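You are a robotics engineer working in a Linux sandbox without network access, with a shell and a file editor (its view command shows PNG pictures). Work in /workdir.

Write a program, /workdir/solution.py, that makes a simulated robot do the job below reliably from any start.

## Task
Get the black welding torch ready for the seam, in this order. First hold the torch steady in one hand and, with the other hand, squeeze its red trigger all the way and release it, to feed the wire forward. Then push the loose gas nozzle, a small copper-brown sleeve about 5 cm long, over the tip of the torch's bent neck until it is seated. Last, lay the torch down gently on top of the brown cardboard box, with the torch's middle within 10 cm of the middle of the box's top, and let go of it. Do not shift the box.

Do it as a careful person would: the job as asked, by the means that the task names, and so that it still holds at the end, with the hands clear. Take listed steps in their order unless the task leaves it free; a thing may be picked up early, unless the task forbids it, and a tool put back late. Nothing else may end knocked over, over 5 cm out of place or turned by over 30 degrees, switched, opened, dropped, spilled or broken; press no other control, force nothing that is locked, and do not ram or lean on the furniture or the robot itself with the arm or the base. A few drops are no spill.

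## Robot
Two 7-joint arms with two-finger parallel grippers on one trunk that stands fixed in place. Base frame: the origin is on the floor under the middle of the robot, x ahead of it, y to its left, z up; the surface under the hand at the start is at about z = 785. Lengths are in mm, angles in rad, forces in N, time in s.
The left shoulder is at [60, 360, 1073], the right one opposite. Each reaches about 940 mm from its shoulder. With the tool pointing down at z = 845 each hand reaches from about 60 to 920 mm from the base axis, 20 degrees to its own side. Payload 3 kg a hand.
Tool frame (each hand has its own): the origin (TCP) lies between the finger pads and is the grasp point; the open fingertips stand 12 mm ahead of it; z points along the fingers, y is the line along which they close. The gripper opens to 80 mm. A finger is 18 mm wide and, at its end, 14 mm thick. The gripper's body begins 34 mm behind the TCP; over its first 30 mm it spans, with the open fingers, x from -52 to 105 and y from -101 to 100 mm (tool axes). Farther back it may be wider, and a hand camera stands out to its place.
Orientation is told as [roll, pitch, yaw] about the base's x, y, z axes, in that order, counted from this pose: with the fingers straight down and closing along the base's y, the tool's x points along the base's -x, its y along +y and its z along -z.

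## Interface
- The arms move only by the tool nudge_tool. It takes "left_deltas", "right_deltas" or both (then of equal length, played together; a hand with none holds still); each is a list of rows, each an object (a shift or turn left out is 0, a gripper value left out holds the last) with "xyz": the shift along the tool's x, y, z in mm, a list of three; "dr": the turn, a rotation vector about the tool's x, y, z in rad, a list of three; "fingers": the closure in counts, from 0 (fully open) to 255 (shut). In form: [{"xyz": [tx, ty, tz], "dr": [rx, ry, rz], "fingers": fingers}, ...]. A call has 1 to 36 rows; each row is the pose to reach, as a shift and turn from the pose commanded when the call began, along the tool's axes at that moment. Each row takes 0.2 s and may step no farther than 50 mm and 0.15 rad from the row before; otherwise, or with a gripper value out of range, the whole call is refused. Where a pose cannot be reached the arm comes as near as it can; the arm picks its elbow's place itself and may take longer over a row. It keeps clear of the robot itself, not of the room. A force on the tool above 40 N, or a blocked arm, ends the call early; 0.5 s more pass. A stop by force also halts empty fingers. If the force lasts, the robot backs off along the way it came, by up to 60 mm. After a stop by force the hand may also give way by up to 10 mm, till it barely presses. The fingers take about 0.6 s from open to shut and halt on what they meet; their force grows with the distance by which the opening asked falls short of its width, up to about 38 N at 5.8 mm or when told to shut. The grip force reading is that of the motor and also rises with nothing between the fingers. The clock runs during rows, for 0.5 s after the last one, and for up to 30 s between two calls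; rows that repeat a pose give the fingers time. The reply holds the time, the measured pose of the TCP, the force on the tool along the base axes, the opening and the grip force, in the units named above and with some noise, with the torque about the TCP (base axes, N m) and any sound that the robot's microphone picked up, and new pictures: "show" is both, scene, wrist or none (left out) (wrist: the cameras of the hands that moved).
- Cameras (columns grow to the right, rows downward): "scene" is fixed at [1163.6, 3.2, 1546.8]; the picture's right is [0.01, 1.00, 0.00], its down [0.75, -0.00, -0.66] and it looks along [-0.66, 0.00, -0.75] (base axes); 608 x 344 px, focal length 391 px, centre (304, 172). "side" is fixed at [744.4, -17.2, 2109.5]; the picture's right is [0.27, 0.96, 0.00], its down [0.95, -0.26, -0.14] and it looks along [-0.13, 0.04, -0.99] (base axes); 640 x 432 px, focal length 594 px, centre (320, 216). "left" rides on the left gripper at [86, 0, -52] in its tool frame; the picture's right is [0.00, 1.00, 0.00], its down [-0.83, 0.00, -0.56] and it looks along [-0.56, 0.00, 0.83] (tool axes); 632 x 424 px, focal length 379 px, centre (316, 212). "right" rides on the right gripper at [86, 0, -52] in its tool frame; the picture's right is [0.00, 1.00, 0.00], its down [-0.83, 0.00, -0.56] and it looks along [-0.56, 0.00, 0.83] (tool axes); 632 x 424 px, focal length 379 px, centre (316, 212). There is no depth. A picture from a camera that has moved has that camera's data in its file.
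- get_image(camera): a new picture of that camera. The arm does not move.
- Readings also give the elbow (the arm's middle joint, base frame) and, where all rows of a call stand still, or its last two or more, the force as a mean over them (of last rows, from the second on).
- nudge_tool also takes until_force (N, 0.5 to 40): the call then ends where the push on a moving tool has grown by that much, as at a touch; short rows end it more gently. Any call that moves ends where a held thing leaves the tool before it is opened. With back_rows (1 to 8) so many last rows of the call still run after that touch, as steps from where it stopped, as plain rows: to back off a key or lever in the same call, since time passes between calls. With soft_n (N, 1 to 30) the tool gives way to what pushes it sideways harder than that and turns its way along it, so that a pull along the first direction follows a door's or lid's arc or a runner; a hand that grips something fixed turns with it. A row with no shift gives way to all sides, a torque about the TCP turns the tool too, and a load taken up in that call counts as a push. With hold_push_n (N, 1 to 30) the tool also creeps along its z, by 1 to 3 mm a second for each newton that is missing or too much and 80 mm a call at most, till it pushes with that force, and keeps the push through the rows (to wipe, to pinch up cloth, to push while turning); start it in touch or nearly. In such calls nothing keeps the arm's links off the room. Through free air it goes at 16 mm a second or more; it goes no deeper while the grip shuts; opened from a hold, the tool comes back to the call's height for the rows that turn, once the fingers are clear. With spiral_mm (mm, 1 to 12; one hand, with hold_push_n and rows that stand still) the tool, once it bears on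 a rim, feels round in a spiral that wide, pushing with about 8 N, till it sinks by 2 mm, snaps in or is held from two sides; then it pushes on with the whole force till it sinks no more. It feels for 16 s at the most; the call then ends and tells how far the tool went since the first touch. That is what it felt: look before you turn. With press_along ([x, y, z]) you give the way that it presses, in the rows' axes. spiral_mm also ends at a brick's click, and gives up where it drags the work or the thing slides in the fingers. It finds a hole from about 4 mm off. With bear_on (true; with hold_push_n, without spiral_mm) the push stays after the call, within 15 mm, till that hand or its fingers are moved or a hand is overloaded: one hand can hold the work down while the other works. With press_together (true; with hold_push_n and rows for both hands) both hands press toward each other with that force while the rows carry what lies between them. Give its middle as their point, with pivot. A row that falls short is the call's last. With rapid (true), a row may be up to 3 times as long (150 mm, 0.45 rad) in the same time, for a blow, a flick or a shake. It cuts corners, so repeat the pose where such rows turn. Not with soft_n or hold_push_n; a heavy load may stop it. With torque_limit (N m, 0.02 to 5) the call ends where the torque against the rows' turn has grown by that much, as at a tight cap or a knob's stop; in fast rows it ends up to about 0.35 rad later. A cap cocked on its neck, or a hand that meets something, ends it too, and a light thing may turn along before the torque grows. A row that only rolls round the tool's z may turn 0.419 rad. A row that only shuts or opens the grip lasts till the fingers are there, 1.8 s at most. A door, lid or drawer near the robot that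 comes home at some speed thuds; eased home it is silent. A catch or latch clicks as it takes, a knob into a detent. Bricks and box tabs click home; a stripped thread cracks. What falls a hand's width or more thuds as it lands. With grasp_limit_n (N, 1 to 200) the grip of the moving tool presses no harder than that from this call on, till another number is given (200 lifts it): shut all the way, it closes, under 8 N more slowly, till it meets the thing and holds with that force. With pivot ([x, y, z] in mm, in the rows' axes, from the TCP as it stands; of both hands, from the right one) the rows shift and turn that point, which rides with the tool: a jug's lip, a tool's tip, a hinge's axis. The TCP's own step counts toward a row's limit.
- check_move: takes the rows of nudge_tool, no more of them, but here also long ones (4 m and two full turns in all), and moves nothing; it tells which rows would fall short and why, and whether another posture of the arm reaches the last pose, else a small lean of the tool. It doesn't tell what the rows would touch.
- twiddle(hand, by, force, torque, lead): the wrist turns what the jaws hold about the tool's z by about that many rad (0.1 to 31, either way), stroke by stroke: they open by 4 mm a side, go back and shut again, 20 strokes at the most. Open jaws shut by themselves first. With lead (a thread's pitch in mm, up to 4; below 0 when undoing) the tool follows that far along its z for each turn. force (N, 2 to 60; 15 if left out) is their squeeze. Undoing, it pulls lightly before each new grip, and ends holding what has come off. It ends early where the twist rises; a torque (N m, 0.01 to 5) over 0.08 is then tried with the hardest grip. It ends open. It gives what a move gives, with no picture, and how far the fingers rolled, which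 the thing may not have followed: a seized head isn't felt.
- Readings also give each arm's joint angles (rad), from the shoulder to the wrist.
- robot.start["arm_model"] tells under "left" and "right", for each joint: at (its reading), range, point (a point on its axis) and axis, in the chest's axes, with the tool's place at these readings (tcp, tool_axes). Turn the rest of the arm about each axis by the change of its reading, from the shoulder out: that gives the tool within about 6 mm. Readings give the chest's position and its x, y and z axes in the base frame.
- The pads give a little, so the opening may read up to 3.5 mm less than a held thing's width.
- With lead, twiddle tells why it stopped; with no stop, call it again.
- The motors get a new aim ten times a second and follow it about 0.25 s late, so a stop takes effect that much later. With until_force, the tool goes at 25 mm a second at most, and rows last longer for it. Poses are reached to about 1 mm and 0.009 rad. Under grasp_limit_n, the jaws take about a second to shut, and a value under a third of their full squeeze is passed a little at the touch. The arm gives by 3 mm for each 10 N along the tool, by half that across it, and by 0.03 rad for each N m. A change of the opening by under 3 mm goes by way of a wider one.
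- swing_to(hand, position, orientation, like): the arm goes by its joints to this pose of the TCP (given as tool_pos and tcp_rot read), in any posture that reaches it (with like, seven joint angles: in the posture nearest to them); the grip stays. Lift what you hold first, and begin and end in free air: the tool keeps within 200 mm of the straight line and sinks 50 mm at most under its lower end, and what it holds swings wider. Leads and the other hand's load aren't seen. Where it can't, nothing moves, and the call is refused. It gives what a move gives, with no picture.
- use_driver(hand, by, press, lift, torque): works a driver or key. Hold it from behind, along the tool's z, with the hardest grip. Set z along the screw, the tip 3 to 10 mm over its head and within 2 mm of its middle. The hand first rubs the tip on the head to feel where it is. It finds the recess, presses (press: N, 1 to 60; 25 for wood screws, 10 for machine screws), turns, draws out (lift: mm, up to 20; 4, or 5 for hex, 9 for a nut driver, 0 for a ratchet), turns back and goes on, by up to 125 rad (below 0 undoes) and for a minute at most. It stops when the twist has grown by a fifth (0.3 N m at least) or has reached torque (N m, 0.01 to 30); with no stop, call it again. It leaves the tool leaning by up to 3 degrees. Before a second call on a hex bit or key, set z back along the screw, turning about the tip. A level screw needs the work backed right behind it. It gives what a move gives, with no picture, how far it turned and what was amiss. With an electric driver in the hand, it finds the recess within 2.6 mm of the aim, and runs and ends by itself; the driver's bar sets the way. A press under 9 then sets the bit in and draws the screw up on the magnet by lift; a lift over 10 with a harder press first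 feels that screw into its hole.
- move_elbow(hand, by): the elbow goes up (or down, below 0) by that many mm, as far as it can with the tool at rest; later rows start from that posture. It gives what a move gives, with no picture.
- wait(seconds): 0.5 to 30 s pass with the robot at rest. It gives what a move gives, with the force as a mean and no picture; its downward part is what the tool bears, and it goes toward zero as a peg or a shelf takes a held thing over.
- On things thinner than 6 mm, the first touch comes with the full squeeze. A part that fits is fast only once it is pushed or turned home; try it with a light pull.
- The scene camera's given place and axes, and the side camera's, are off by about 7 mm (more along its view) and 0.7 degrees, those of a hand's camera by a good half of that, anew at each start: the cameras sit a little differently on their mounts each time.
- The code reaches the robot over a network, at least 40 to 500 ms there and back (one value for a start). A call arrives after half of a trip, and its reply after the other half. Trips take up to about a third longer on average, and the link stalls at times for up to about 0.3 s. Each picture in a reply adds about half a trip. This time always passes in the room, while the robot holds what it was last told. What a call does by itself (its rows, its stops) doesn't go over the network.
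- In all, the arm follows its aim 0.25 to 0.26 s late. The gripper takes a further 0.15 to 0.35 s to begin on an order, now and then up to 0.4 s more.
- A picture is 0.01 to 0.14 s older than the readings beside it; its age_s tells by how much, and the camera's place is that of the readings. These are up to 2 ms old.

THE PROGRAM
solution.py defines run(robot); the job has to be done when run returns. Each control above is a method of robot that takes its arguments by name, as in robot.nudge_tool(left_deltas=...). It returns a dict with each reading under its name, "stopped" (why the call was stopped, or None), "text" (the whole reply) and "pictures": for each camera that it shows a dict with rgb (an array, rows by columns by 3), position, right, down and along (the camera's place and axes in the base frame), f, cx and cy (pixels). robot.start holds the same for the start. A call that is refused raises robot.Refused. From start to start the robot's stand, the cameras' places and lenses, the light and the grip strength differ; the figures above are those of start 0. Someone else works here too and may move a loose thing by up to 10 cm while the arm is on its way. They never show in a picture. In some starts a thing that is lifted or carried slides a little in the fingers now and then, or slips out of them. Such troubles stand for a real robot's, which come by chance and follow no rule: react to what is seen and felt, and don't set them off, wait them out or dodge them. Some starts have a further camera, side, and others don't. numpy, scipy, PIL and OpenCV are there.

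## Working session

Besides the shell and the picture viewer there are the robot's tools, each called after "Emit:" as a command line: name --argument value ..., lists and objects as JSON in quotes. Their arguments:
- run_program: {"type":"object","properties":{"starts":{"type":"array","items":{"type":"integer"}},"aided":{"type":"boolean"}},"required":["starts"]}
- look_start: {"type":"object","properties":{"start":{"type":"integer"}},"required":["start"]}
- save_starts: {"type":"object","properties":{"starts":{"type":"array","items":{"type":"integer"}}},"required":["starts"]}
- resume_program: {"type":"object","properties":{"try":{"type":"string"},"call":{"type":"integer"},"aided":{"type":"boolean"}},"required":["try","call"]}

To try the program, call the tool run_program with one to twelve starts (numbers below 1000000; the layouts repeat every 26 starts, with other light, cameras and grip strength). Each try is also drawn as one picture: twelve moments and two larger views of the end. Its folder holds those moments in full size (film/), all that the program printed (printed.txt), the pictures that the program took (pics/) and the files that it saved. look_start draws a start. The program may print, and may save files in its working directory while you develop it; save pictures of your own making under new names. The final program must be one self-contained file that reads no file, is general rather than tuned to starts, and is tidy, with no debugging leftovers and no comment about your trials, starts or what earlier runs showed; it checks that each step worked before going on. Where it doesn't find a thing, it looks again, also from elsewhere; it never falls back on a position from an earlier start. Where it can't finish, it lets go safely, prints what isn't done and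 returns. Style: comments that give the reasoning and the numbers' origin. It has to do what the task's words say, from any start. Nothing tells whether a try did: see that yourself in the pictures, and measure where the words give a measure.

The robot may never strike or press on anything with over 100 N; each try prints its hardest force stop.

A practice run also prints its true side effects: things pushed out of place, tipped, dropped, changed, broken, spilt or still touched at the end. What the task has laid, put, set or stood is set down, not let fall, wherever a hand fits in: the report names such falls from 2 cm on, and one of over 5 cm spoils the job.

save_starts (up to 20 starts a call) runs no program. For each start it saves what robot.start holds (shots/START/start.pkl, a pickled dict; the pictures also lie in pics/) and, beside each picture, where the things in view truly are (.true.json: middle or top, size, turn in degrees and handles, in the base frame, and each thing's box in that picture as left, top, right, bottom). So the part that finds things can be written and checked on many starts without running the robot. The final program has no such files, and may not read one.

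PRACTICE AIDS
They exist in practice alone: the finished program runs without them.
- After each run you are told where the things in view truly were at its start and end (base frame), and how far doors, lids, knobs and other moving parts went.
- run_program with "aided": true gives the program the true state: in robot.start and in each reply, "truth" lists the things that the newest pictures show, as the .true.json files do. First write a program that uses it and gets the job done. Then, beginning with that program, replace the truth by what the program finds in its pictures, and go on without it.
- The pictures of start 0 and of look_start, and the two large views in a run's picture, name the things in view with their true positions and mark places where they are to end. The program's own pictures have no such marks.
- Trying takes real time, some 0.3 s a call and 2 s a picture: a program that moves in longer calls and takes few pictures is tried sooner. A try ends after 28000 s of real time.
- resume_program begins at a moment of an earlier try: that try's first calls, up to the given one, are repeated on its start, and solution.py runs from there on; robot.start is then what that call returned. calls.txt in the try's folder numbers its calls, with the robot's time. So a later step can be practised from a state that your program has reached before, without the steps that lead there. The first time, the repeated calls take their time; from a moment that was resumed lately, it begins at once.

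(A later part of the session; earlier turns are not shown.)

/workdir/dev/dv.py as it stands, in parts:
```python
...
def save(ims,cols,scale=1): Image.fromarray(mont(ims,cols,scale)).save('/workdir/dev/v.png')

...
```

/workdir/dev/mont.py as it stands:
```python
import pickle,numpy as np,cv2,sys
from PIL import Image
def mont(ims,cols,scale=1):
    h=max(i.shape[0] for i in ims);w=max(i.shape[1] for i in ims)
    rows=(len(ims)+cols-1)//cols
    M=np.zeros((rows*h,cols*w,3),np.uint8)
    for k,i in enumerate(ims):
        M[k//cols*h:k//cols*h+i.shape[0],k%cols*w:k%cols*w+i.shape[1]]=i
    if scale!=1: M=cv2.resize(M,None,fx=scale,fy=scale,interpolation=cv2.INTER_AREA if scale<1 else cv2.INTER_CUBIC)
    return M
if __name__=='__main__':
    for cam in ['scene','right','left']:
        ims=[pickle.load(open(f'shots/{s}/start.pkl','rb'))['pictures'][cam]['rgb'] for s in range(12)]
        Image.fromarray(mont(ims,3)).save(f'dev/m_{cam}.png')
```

View /workdir/runs/041_start603/film.png

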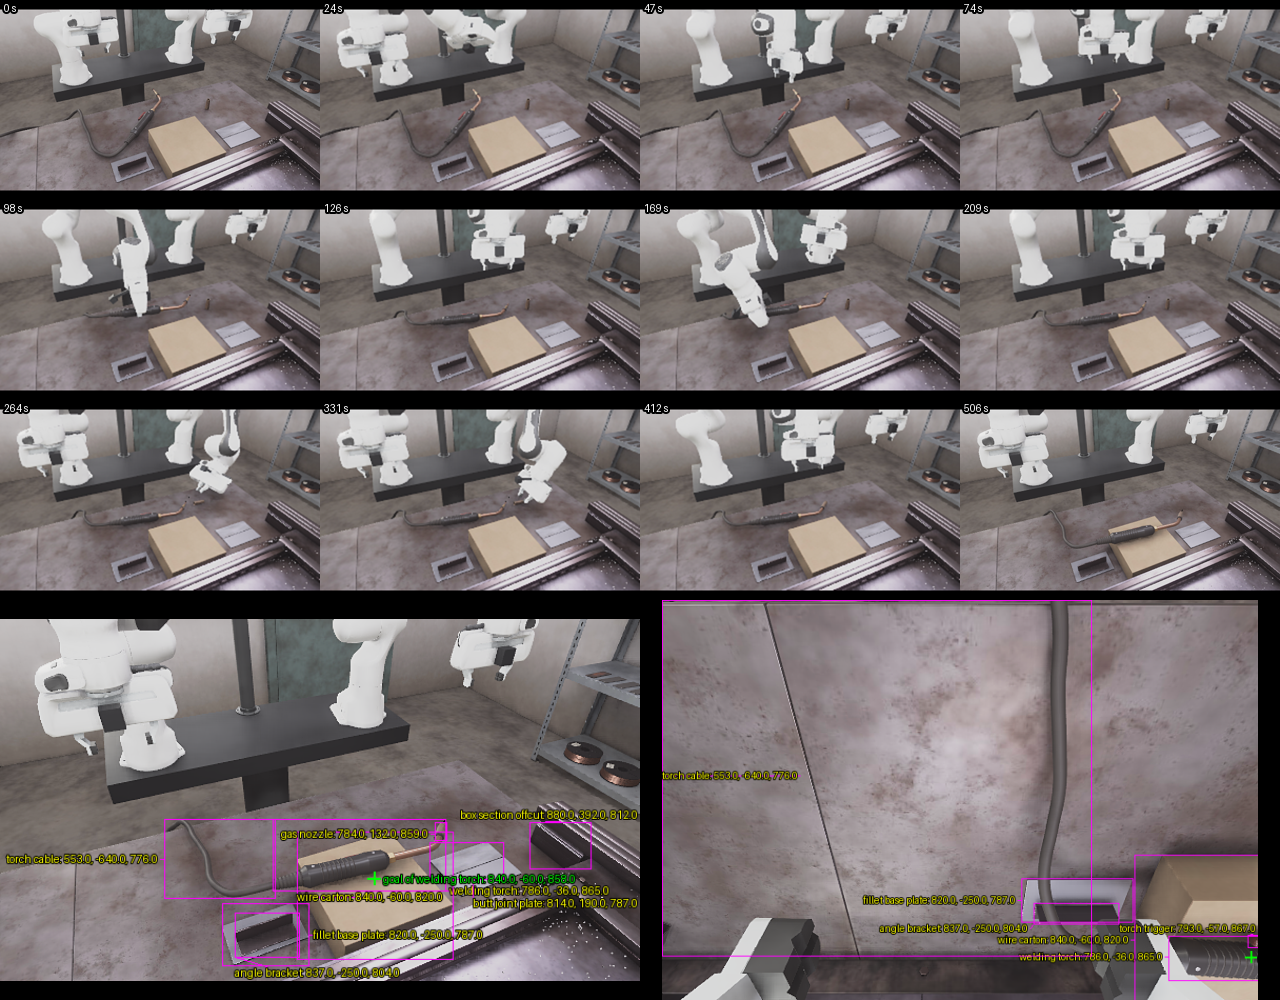

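View /workdir/dev/v.png

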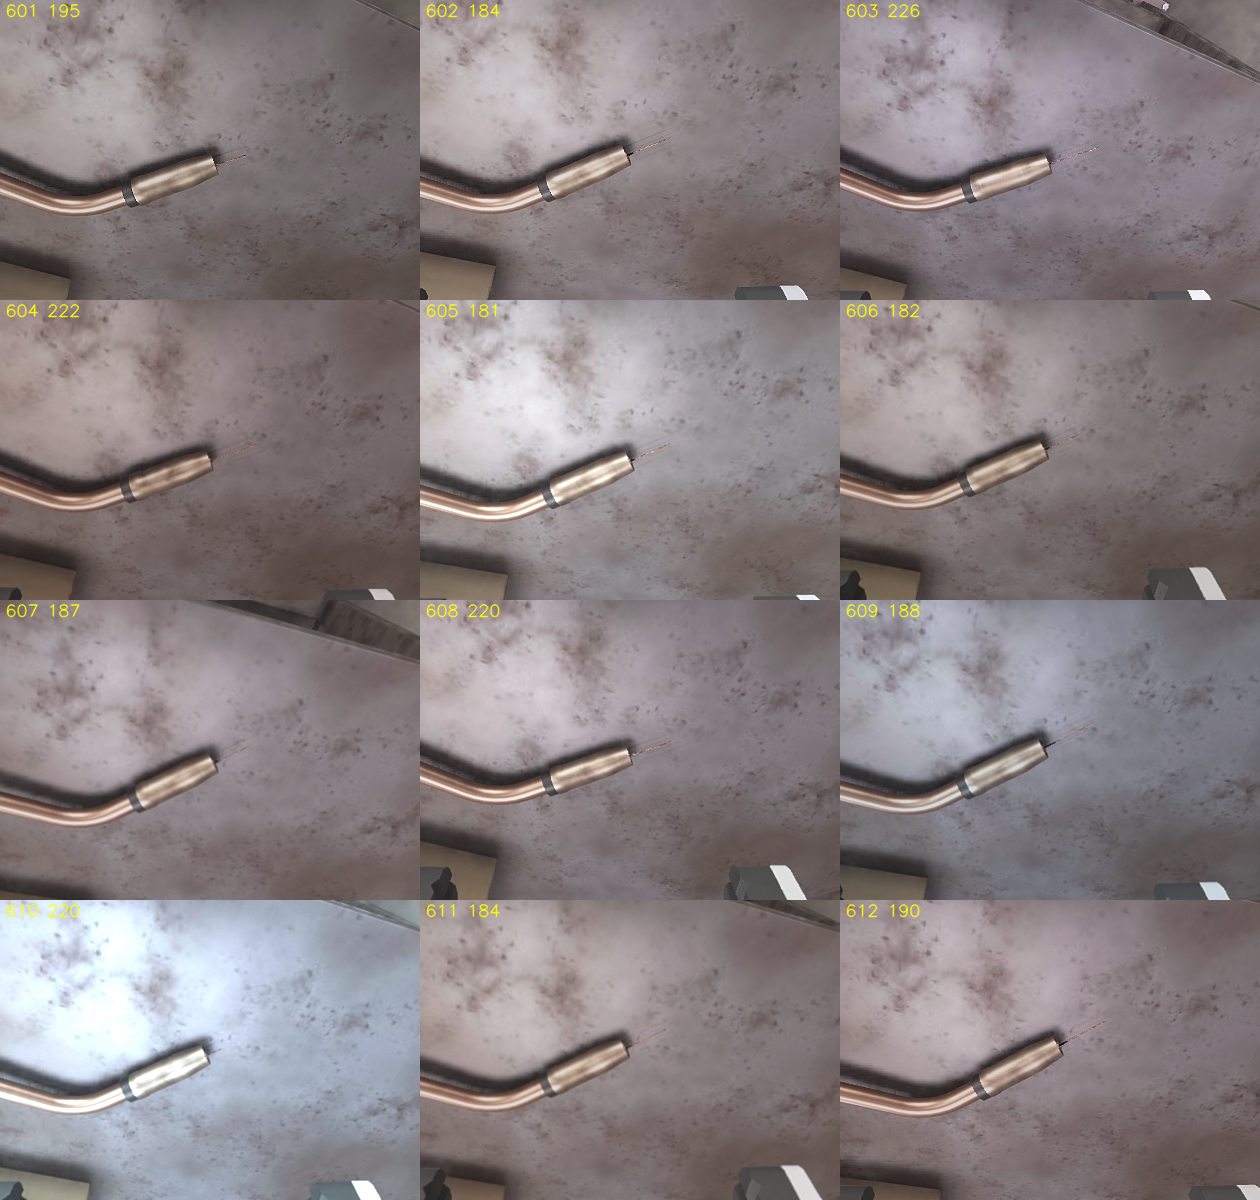

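```bash
cd /workdir && python3 - <<'E'
import numpy as np
D={601:((735,-37,865),(790,-60),(735,131,859)),602:((735,13,865),(790,-10),(732,181,859)),603:((786,-36,865),(840,-60),(784,132,859)),
604:((731,-90,865),(790,-110),(725,78,860)),605:((735,-35,865),(790,-60),(735,133,859)),606:((731,10,865),(790,-10),(724,177,860)),
607:((783,-33,865),(840,-60),(781,134,859)),608:((735,-87,865),(790,-110),(734,80,859)),609:((733,-38,865),(790,-60),(728,129,860)),
610:((736,12,865),(790,-10),(735,180,859)),611:((782,-35,865),(840,-60),(780,132,859)),612:((733,-89,865),(790,-110),(726,78,860))}
for s,(t,c,n) in D.items():
    print(s,'torch-box %.0f'%np.linalg.norm(np.subtract(t[:2],c)),'nozzle-torch %.1f'%np.linalg.norm(np.subtract(t,n)))
E
cat dev/mklog.py; sed -n 1,40p dev/t33.py; cat runs/041_start601/printed.txt; grep -n "swing" runs/041_start*/calls.txt | head -40
```

```text
601 torch-box 60 nozzle-torch 168.1
602 torch-box 60 nozzle-torch 168.1
603 torch-box 59 nozzle-torch 168.1
604 torch-box 62 nozzle-torch 168.2
605 torch-box 60 nozzle-torch 168.1
606 torch-box 62 nozzle-torch 167.2
607 torch-box 63 nozzle-torch 167.1
608 torch-box 60 nozzle-torch 167.1
609 torch-box 61 nozzle-torch 167.1
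610 torch-box 58 nozzle-torch 168.1
611 torch-box 63 nozzle-torch 167.1
612 torch-box 61 nozzle-torch 167.2
# builds log.pkl for a run without the hook, from its pics (the mount is calibrated anew)
import sys,json,os
exec(open('/workdir/dev/dv.py').read())
def say(*a): pass
d=glob.glob(f'/workdir/runs/{sys.argv[1]}*')[0]; L=[]
for f in sorted(glob.glob(d+'/pics/*.png')):
    n,cam=os.path.basename(f)[:-4].split('_')
    if n=='000': continue
    pic=json.load(open(f[:-4]+'.json')); pic['rgb']=np.array(Image.open(f).convert('RGB'))
    L.append(dict(tag=n+' '+cam,cam=cam,pic=pic))
# the tool's pose from the camera's
ref=load('029_start17')
for h in('left','right'):
    r=[l for l in ref if l['cam']==h][0]; off=toolpose(r,h).inverse()*View(r['pic']).given
    mine=[l for l in L if l['cam']==h]
    for l in mine:
        T=View(l['pic']).given*off.inverse()
        l['last']={h+'_tool_pos':T.p,h+'_tcp_rot':Rotation.from_matrix(T.R@DOWN).as_euler('xyz'),h+'_gripper_width':80}; l['mount']=np.zeros(6)
    m,t,s=calibrate([lv(l) for l in mine[:4]],SURVEY_MIDDLE[h],TABLE); print(h,m,t,len(s))
    for l in mine: l['mount']=m
pickle.dump(L,open(d+'/log.pkl','wb')); print([(i,l['tag']) for i,l in enumerate(L)][26:70])
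exec(open('/workdir/dev/dv.py').read())
S=[]
def say(*a): S.append(a)
import os
from multiprocessing import Pool
cv2.setNumThreads(1)
def new(views, torch,w):
    random, seated = np.random.default_rng(0), nozzle_on(torch, COLLAR)
    steps = random.normal(size=(6000, 6)) * [4, 2.5, 0, 0.03, 0.05, 0]
    steps[:, 2] = -random.uniform(-4, TIP_END - COLLAR - 4, len(steps))
    for stride in (1, 0.4, 0):
        p, R = vary(seated, NOZZLE_LENGTH * Z, steps)
        colour = stands_out(views, p, R)
        best = steps[np.argsort(-colour - w * np.mean([on_silhouette(view, p, R) for view in views], 0))[:10]]
        steps = np.repeat(best, 100, 0) + random.normal(size=(1000, 6)) * [1, 1, 1, 0.01, 0.01, 0] * stride
    p, R = vary(seated, NOZZLE_LENGTH * Z, best.mean(0, keepdims=True))
    pose, _ = refine(NOZZLE, views, Pose(p[0], R[0]), NOZZLE_MIDDLE, [1, 1, 2, 0.02, 0.02, 0.001])
    return round(mouth_at(torch,pose),1), round(colour.max()*100,1)
def one(name):
    out=[]
    L=load(name)
    ks=[i for i,l in enumerate(L) if 'two_views<next_step' in l['tag'] or 'two_views<check_tip' in l['tag']][::2]
    if name=='036_start502': ks=[38]
    for k in ks:
        vs=[lv(l) for l in L[k:k+2]]
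        torch,s=find_torch([lv(l) for l in L[k-2:k]],785,LEVEL)
        find_nozzle_on_tip(vs,torch); o=S[-1]
        out.append((name,k,(round(o[2],1),round(o[4],1)),new(vs,torch,0.02)))
    return out
names=[n for n in sorted(os.listdir('/workdir/runs')) if n>='026' and os.path.exists(f'/workdir/runs/{n}/log.pkl')]
with Pool(os.cpu_count()) as P: R=sum(P.map(one,names,1),[])
seat=[r for r in R if r[2][1]>2.5 and r[2][0]<49.2]
a=np.array([r[2]+r[3] for r in seat]); print(len(a),'seated: min',a.min(0),'max',a.max(0),'mean',a.mean(0))
for r in R:
    if r not in seat or r[3][0]>48 or r[3][1]<4: print(r[0],r[1],np.array(r[2]),np.array(r[3]))
Trying again: it found no way there; nothing moved
The wire is fed, the nozzle is seated and the torch lies on the box.
runs/041_start601/calls.txt:78:78 188.7 s swing_to
runs/041_start601/calls.txt:93:93 222.8 s swing_to
runs/041_start601/calls.txt:139:139 332.4 s swing_to
runs/041_start602/calls.txt:92:92 232.3 s swing_to
runs/041_start602/calls.txt:130:130 325.6 s swing_to
runs/041_start603/calls.txt:94:94 227.4 s swing_to
runs/041_start603/calls.txt:167:167 397.1 s swing_to
runs/041_start604/calls.txt:80:80 192.4 s swing_to
runs/041_start604/calls.txt:95:95 226.8 s swing_to
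runs/041_start604/calls.txt:164:164 394.3 s swing_to
runs/041_start605/calls.txt:77:77 182.1 s swing_to
runs/041_start605/calls.txt:92:92 214.5 s swing_to
runs/041_start605/calls.txt:129:129 299.9 s swing_to
runs/041_start606/calls.txt:92:92 211.6 s swing_to
runs/041_start606/calls.txt:129:129 297.4 s swing_to
runs/041_start607/calls.txt:78:78 208.0 s swing_to
runs/041_start607/calls.txt:93:93 244.9 s swing_to
runs/041_start607/calls.txt:133:133 345.9 s swing_to
runs/041_start608/calls.txt:2:2 3.7 s swing_to
runs/041_start608/calls.txt:14:14 35.0 s swing_to
runs/041_start608/calls.txt:44:44 112.7 s swing_to
runs/041_start608/calls.txt:82:82 194.2 s swing_to
runs/041_start608/calls.txt:97:97 229.0 s swing_to
runs/041_start608/calls.txt:116:116 272.3 s swing_to
runs/041_start608/calls.txt:163:163 386.1 s swing_to
runs/041_start608/calls.txt:183:183 428.7 s swing_to
runs/041_start608/calls.txt:197:197 462.4 s swing_to
runs/041_start608/calls.txt:213:213 497.7 s swing_to
runs/041_start609/calls.txt:79:79 206.4 s swing_to
runs/041_start609/calls.txt:94:94 244.1 s swing_to
runs/041_start609/calls.txt:133:133 341.5 s swing_to
runs/041_start610/calls.txt:92:92 218.0 s swing_to
runs/041_start610/calls.txt:164:164 358.5 s swing_to
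runs/041_start611/calls.txt:93:93 211.7 s swing_to
runs/041_start611/calls.txt:132:132 297.7 s swing_to
runs/041_start612/calls.txt:79:79 208.1 s swing_to
runs/041_start612/calls.txt:94:94 245.5 s swing_to
runs/041_start612/calls.txt:135:135 348.5 s swing_to
```

```bash
cd /workdir && ls runs/041_start610/pics | tr '\n' ' '; echo; sed -n 128,176p runs/041_start610/calls.txt | tr '\n' ';'; echo; sed -n 70,145p runs/041_start601/calls.txt | tr '\n' ';'; echo; ls runs/041_start601/pics/*.png | xargs -n1 basename | tr '\n' ' '
python3 - <<'E'
import glob,numpy as np,cv2
from PIL import Image
fs=sorted(glob.glob('/workdir/runs/041_start610/pics/*_left.png'))
ims=[]
for f in fs[-4:]:
    im=np.array(Image.open(f).convert('RGB'))
    ims.append(im)
a=cv2.resize(ims[0][130:260,260:460],None,fx=3,fy=3,interpolation=cv2.INTER_CUBIC)
b=cv2.resize(ims[1][130:260,260:460],None,fx=3,fy=3,interpolation=cv2.INTER_CUBIC)
c=np.hstack([cv2.resize(i,(600,402)) for i in ims[2:]])
Image.fromarray(np.vstack([np.hstack([a,b]),c])).save('/workdir/dev/v.png')
E
```

```text
000_left.json 000_left.png 000_right.json 000_right.png 000_scene.json 000_scene.png 000_side.json 000_side.png 005_left.json 005_left.png 007_left.json 007_left.png 011_left.json 011_left.png 014_left.json 014_left.png 020_right.json 020_right.png 022_right.json 022_right.png 026_right.json 026_right.png 028_right.json 028_right.png 032_right.json 032_right.png 034_right.json 034_right.png 037_right.json 037_right.png 039_right.json 039_right.png 042_right.json 042_right.png 052_left.json 052_left.png 054_left.json 054_left.png 064_right.json 064_right.png 067_right.json 067_right.png 070_right.json 070_right.png 072_right.json 072_right.png 075_right.json 075_right.png 084_left.json 084_left.png 086_left.json 086_left.png 091_left.json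 091_left.png 093_left.json 093_left.png 110_right.json 110_right.png 112_right.json 112_right.png 115_right.json 115_right.png 117_right.json 117_right.png 122_left.json 122_left.png 124_left.json 124_left.png 128_left.json 128_left.png 139_right.json 139_right.png 146_left.json 146_left.png 149_left.json 149_left.png 159_left.json 159_left.png 161_left.json 161_left.png 174_left.json 174_left.png 176_left.json 176_left.png 208_right.json 208_right.png 210_right.json 210_right.png 213_right.json 213_right.png 215_right.json 215_right.png 218_left.json 218_left.png 220_left.json 220_left.png 224_right.json 224_right.png 232_left.json 232_left.png 234_left.json 234_left.png 244_right.json 244_right.png 246_right.json 246_right.png 248_right.json 248_right.png 250_right.json 250_right.png 
128 291.4 s nudge_tool;129 293.1 s nudge_tool;130 295.4 s nudge_tool;131 296.4 s nudge_tool;132 297.4 s nudge_tool;133 301.8 s nudge_tool;134 305.8 s nudge_tool;135 307.2 s nudge_tool;136 308.2 s nudge_tool;137 309.6 s nudge_tool;138 312.1 s nudge_tool;139 313.5 s nudge_tool;140 314.5 s nudge_tool;141 316.6 s nudge_tool;142 317.6 s nudge_tool;143 320.4 s nudge_tool;144 322.2 s nudge_tool;145 323.2 s nudge_tool;146 326.0 s nudge_tool;147 327.4 s nudge_tool;148 328.9 s nudge_tool;149 330.3 s nudge_tool;150 331.7 s nudge_tool;151 333.1 s nudge_tool;152 334.6 s nudge_tool;153 336.0 s nudge_tool;154 337.4 s nudge_tool;155 338.8 s nudge_tool;156 340.2 s nudge_tool;157 341.6 s nudge_tool;158 343.6 s nudge_tool;159 345.1 s nudge_tool;160 346.9 s nudge_tool;161 348.7 s nudge_tool;162 351.6 s nudge_tool;163 356.4 s nudge_tool;164 358.5 s swing_to;165 360.5 s nudge_tool;166 362.8 s nudge_tool;167 364.2 s nudge_tool;168 366.0 s nudge_tool;169 367.8 s nudge_tool;170 370.2 s nudge_tool;171 371.3 s nudge_tool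;172 374.2 s nudge_tool;173 375.2 s nudge_tool;174 378.8 s nudge_tool;175 379.9 s nudge_tool;176 382.7 s nudge_tool;
70 168.8 s nudge_tool;71 172.6 s nudge_tool;72 173.6 s nudge_tool;73 178.1 s nudge_tool;74 180.1 s nudge_tool;75 181.5 s nudge_tool;76 183.3 s nudge_tool;77 187.4 s nudge_tool;78 188.7 s swing_to;79 191.0 s nudge_tool;80 193.2 s nudge_tool;81 194.7 s nudge_tool;82 196.4 s nudge_tool;83 198.2 s nudge_tool;84 200.7 s nudge_tool;85 201.7 s nudge_tool;86 204.6 s nudge_tool;87 205.7 s nudge_tool;88 209.3 s nudge_tool;89 210.3 s nudge_tool;90 213.2 s nudge_tool;91 214.2 s nudge_tool;92 218.3 s nudge_tool;93 222.8 s swing_to;94 225.5 s nudge_tool;95 226.5 s nudge_tool;96 229.4 s nudge_tool;97 230.5 s nudge_tool;98 234.1 s nudge_tool;99 235.2 s nudge_tool;100 238.1 s nudge_tool;101 239.1 s nudge_tool;102 243.4 s nudge_tool;103 245.8 s nudge_tool;104 246.9 s nudge_tool;105 249.8 s nudge_tool;106 250.8 s nudge_tool;107 253.5 s nudge_tool;108 258.0 s nudge_tool;109 259.1 s nudge_tool;110 261.5 s nudge_tool;111 263.6 s nudge_tool;112 265.0 s nudge_tool;113 266.5 s nudge_tool;114 268.9 s nudge_tool;115 274.2 s nudge_tool;116 278.2 s nudge_tool;117 281.8 s nudge_tool;118 282.9 s nudge_tool;119 287.2 s nudge_tool;120 289.2 s nudge_tool;121 290.7 s nudge_tool;122 292.5 s nudge_tool;123 293.5 s nudge_tool;124 294.6 s nudge_tool;125 296.5 s nudge_tool;126 297.6 s nudge_tool;127 300.0 s nudge_tool;128 302.4 s nudge_tool;129 306.8 s nudge_tool;130 311.9 s nudge_tool;131 313.3 s nudge_tool;132 315.5 s nudge_tool;133 317.0 s nudge_tool;134 318.4 s nudge_tool;135 320.0 s nudge_tool;136 321.9 s nudge_tool;137 324.7 s nudge_tool;138 329.8 s nudge_tool;139 332.4 s swing_to;140 333.9 s nudge_tool;141 336.4 s nudge_tool;142 337.8 s nudge_tool;143 339.5 s nudge_tool;144 341.3 s nudge_tool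;145 343.5 s nudge_tool;
000_left.png 000_right.png 000_scene.png 000_side.png 005_left.png 007_left.png 011_left.png 014_left.png 020_right.png 022_right.png 026_right.png 028_right.png 032_right.png 034_right.png 037_right.png 040_right.png 043_right.png 053_left.png 055_left.png 065_right.png 068_right.png 070_right.png 073_right.png 075_right.png 084_left.png 087_left.png 091_left.png 094_left.png 112_right.png 114_right.png 116_right.png 119_right.png 125_right.png 127_right.png 129_right.png 132_right.png 135_left.png 137_left.png 141_left.png 152_right.png 158_left.png 160_left.png 183_right.png 185_right.png 188_right.png 190_right.png 193_left.png 195_left.png 199_right.png 207_left.png 209_left.png 219_right.png 221_right.png 223_right.png 225_right.png 
```

View /workdir/dev/v.png

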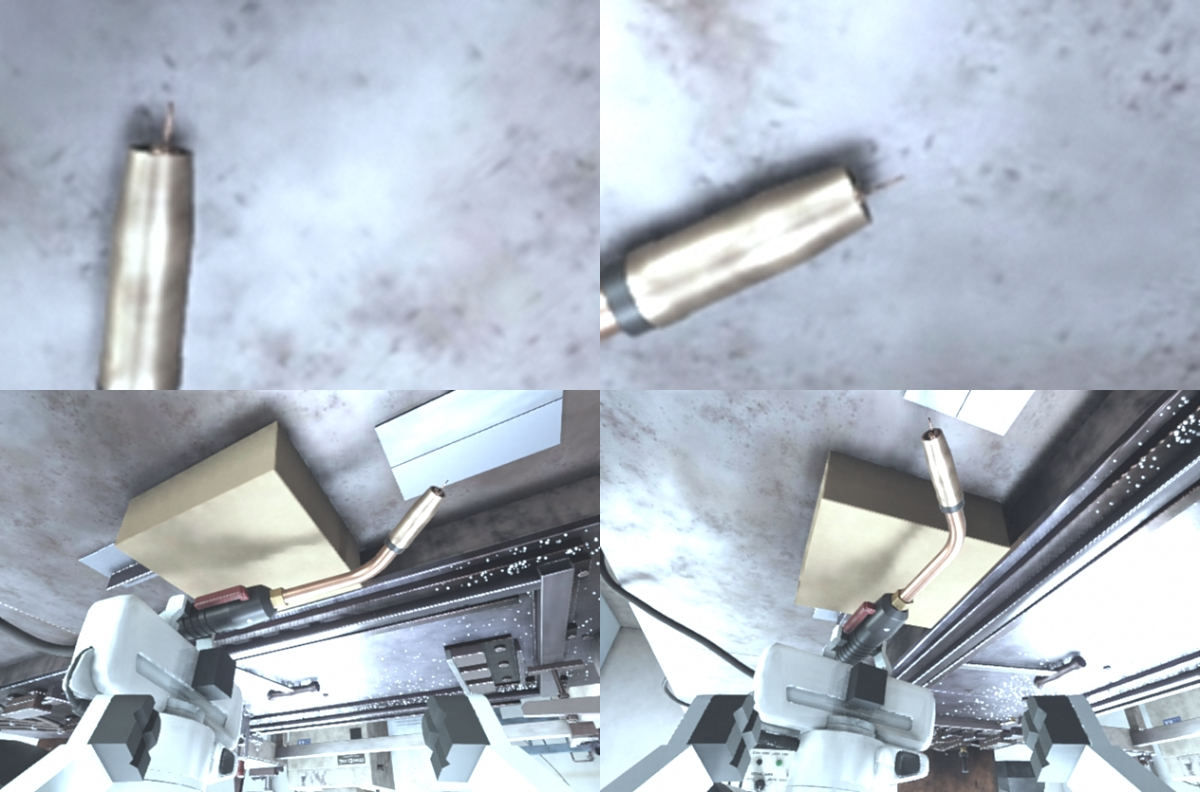

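```bash
cd /workdir && python3 - <<'E'
import glob,numpy as np,cv2,sys
from PIL import Image
sys.path.insert(0,'/workdir/dev')
from mont import mont
ims=[]
for n in ['146_left','149_left','159_left','161_left','174_left','176_left']:
    im=np.array(Image.open(f'/workdir/runs/041_start610/pics/{n}.png').convert('RGB')).copy()
    cv2.putText(im,n,(5,16),0,.55,(255,0,0),1,cv2.LINE_AA); ims.append(im)
Image.fromarray(mont(ims,2,1)).save('/workdir/dev/v.png')
E
cat dev/t22.py
```

```text
exec(open('/workdir/dev/dv.py').read())
def say(*a): pass
ims=[]
for name in sys.argv[1:]:
    L=load(name); tr=open(sorted(glob.glob(f'/workdir/runs/{name}*'))[0]+'/trace.txt',errors='ignore').read()
    k=[i for i,l in enumerate(L) if 'two_views<next_step' in l['tag'] or 'two_views<check_tip' in l['tag']][-1]
    torch,_=find_torch([lv(l) for l in L[k-3:k-1]],785,LEVEL)
    out=[]
    for v in (lv(L[k-1]),lv(L[k])):
        s,a=np.meshgrid(np.arange(80,140,.15),np.arange(-9,9,.15))
        P=torch.at(KNEE+s[...,None]*TIP_AXIS+a[...,None]*np.cross(Z,TIP_AXIS))
        out.append(cv2.remap(v.picture['rgb'],v.project(P)[0].astype(np.float32),None,cv2.INTER_CUBIC))
    im=np.vstack(out).copy()
    for s in range(0,41,10): cv2.line(im,(int((17.6+s)/.15),114),(int((17.6+s)/.15),126),(0,255,0))
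    cv2.putText(im,name+(' press' if 'press at' in tr else '')+f' trouble{tr.count("TROUBLE")}',(5,16),0,.5,(255,255,0),1,cv2.LINE_AA); ims.append(im)
save(ims,4)
```

View /workdir/dev/v.png

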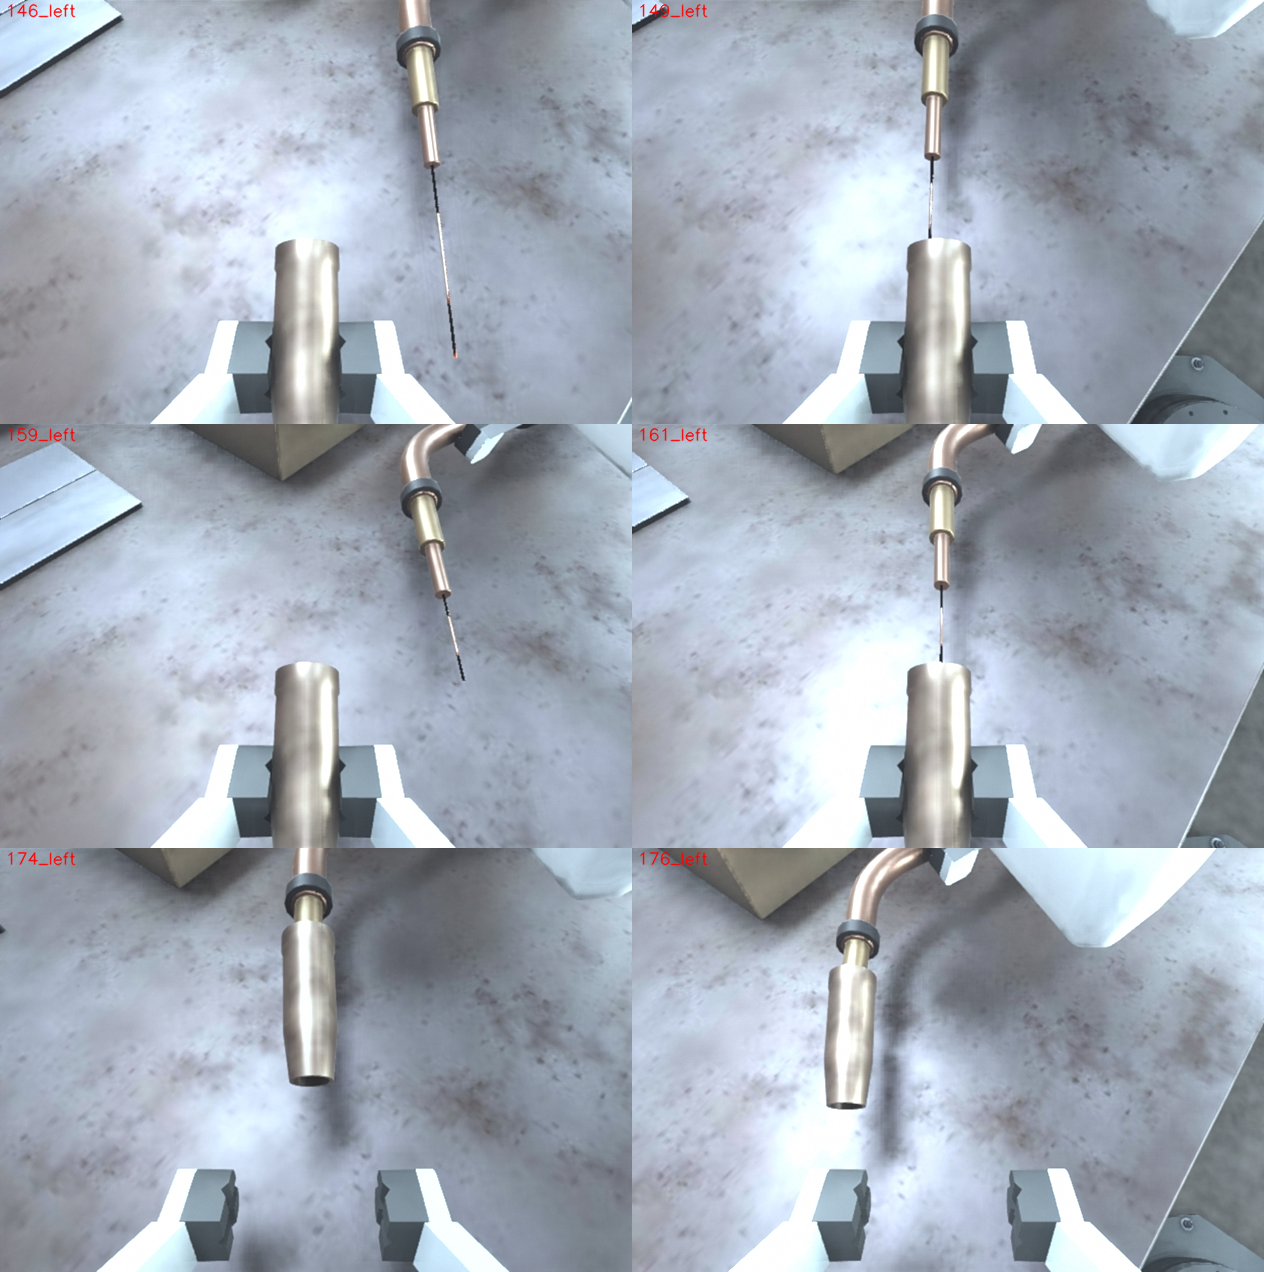

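```bash
cd /workdir && for s in 601 602 603 604 605 606 607 608 609 611 612; do echo -n "$s: "; ls runs/041_start$s/pics/*_left.png | xargs -n1 basename | sed 's/_left.png//' | tr '\n' ' '; echo; done; python3 - <<'E'
import glob,numpy as np,cv2,sys
from PIL import Image
sys.path.insert(0,'/workdir/dev')
from mont import mont
ims=[]
for s in (603,604,608):
  for f in sorted(glob.glob(f'/workdir/runs/041_start{s}/pics/*_left.png'))[-6:-4]:
    im=np.array(Image.open(f).convert('RGB')).copy()
    cv2.putText(im,str(s)+f[-13:-9],(5,16),0,.55,(255,0,0),1,cv2.LINE_AA); ims.append(im)
Image.fromarray(mont(ims,2,1)).save('/workdir/dev/v.png')
E
cat dev/mk.sh; ls dev; cat dev/hook.py 2>/dev/null | head -80
```

```text
601: 000 005 007 011 014 053 055 084 087 091 094 135 137 141 158 160 193 195 207 209 
602: 000 005 008 011 014 053 055 084 087 091 094 122 125 128 147 149 182 184 195 197 
603: 000 005 007 011 014 054 057 087 090 095 097 126 128 132 161 163 165 168 171 188 190 224 226 238 240 
604: 000 005 007 011 014 054 056 086 088 093 095 126 128 132 156 158 163 183 186 220 222 233 235 
605: 000 005 007 011 014 051 053 082 085 089 092 121 123 127 144 146 179 181 194 196 
606: 000 005 007 011 014 051 053 082 085 090 092 121 123 127 144 147 179 182 193 195 
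607: 000 005 008 011 014 053 055 085 088 093 095 123 126 129 148 150 185 187 199 201 
608: 000 006 009 012 015 056 058 088 091 095 098 128 130 133 160 162 166 182 184 218 220 234 236 
609: 000 005 008 011 014 053 055 086 088 093 095 125 127 131 149 151 186 188 200 202 
611: 000 005 007 011 014 052 054 083 086 090 093 121 124 127 145 147 182 184 196 198 
612: 000 005 008 011 014 054 057 086 089 094 096 126 128 132 151 153 188 190 202 204 
#!/bin/bash
# usage: mk.sh [experiment file]; builds solution.py with the development hook
cd /workdir; cat dev/p[0-9]_*.py $1 dev/hook.py > solution.py; python3 -c "import ast;ast.parse(open('solution.py').read())"
cal.py
col.py
dv.py
e1.py
e10.py
e11.py
e12.py
e13.py
e2.py
e3.py
e4.py
e5.py
e6.py
e7.py
e8.py
e9.py
ed.py
ex.py
faults.py
final.py
final_v1.py
final_v2.py
final_v3.py
held.pkl
held2.pkl
hook.py
jt.py
kin.py
lib0.py
m_left.png
m_right.png
m_scene.png
meas.py
mk.sh
mkf.py
mklog.py
mont.py
mounts.pkl
old_p6_022.txt
old_p6_025.txt
old_p6_rolled.txt
p1_base.py
p2_shapes.py
p3_vision.py
p4_find.py
p5_hand.py
p6_job.py
press.pkl
show.py
sm.sh
sub.py
t.py
t10.py
t11.py
t12.py
t13.py
t14.py
t15.py
t16.py
t17.py
t18.py
t19.py
t2.py
t20.py
t21.py
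t22.py
t23.py
t24.py
t25.py
t26.py
t27.py
t28.py
t29.py
t3.py
t30.py
t31.py
t32.py
t33.py
t4.py
t5.py
t6.py
t7.py
t8.py
t9.py
tr.sh
v.png


# ======== development only ========
import pickle as _pk, sys as _sys, time as _time
np.set_printoptions(precision=2, suppress=True, linewidth=170)
LOG = []
_out = open('trace.txt', 'w')
def say(*a):
    print('  #', *[round(x, 2) if isinstance(x, float) else x for x in a], file=_out, flush=True)
def eul(R): return np.degrees(Rotation.from_matrix(R).as_euler('xyz')).round(1)
def _where():
    f = _sys._getframe(2); names = []
    while f and f.f_code.co_name != 'run':
        if f.f_code.co_name not in ('move', 'go', 'play', '_play', '_look', 'look', '<listcomp>'): names.append(f.f_code.co_name)
        f = f.f_back
    return '<'.join(names[:2])
_play0, _look0 = Hand.play, Hand.look
NCALL = [0]
def _play(self, rows, **o):
    st = _play0(self, rows, **o); NCALL[0] += 1; r = self.readings
    print('%3d %5.1f %s %-22s n%-2d' % (NCALL[0], r['time_s'], self.name[0], _where(), len(rows)), self.pose.p.round(1), np.degrees(self.reading('tcp_rot')).round().astype(int), 'F', self.reading('force'), 'T', self.reading('ft_torque'), 'w', self.width, self.reading('grip_force'), 'pic' if 'show' in o else '', st or '',
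        {k: x for k, x in r.items() if 'sound' in k and x} or '', [l for l in r['text'].split('\n') if 'sound' in l or 'heard' in l or 'spiral' in l or 'short' in l] or '', file=_out, flush=True)
    return st
def _look(self, *a, **k):
    v = _look0(self, *a, **k)
    LOG.append(dict(tag='%d %s' % (NCALL[0], _where()), cam=self.name, pic=v.picture, mount=self.mount, last={k: x for k, x in self.readings.items() if k != 'pictures'}))
    for t in self.readings.get('truth', []):
        if t['name'] == 'torch trigger' and 'measure' in _where(): say('      truth w', t['axis'], 'pivot', t['pivot'], 'now', t['now'])
    return v
Hand.play, Hand.look = _play, _look
_run0 = run
def run(robot):
    try: _run0(robot)
    finally: _pk.dump(LOG, open('log.pkl', 'wb'))
```

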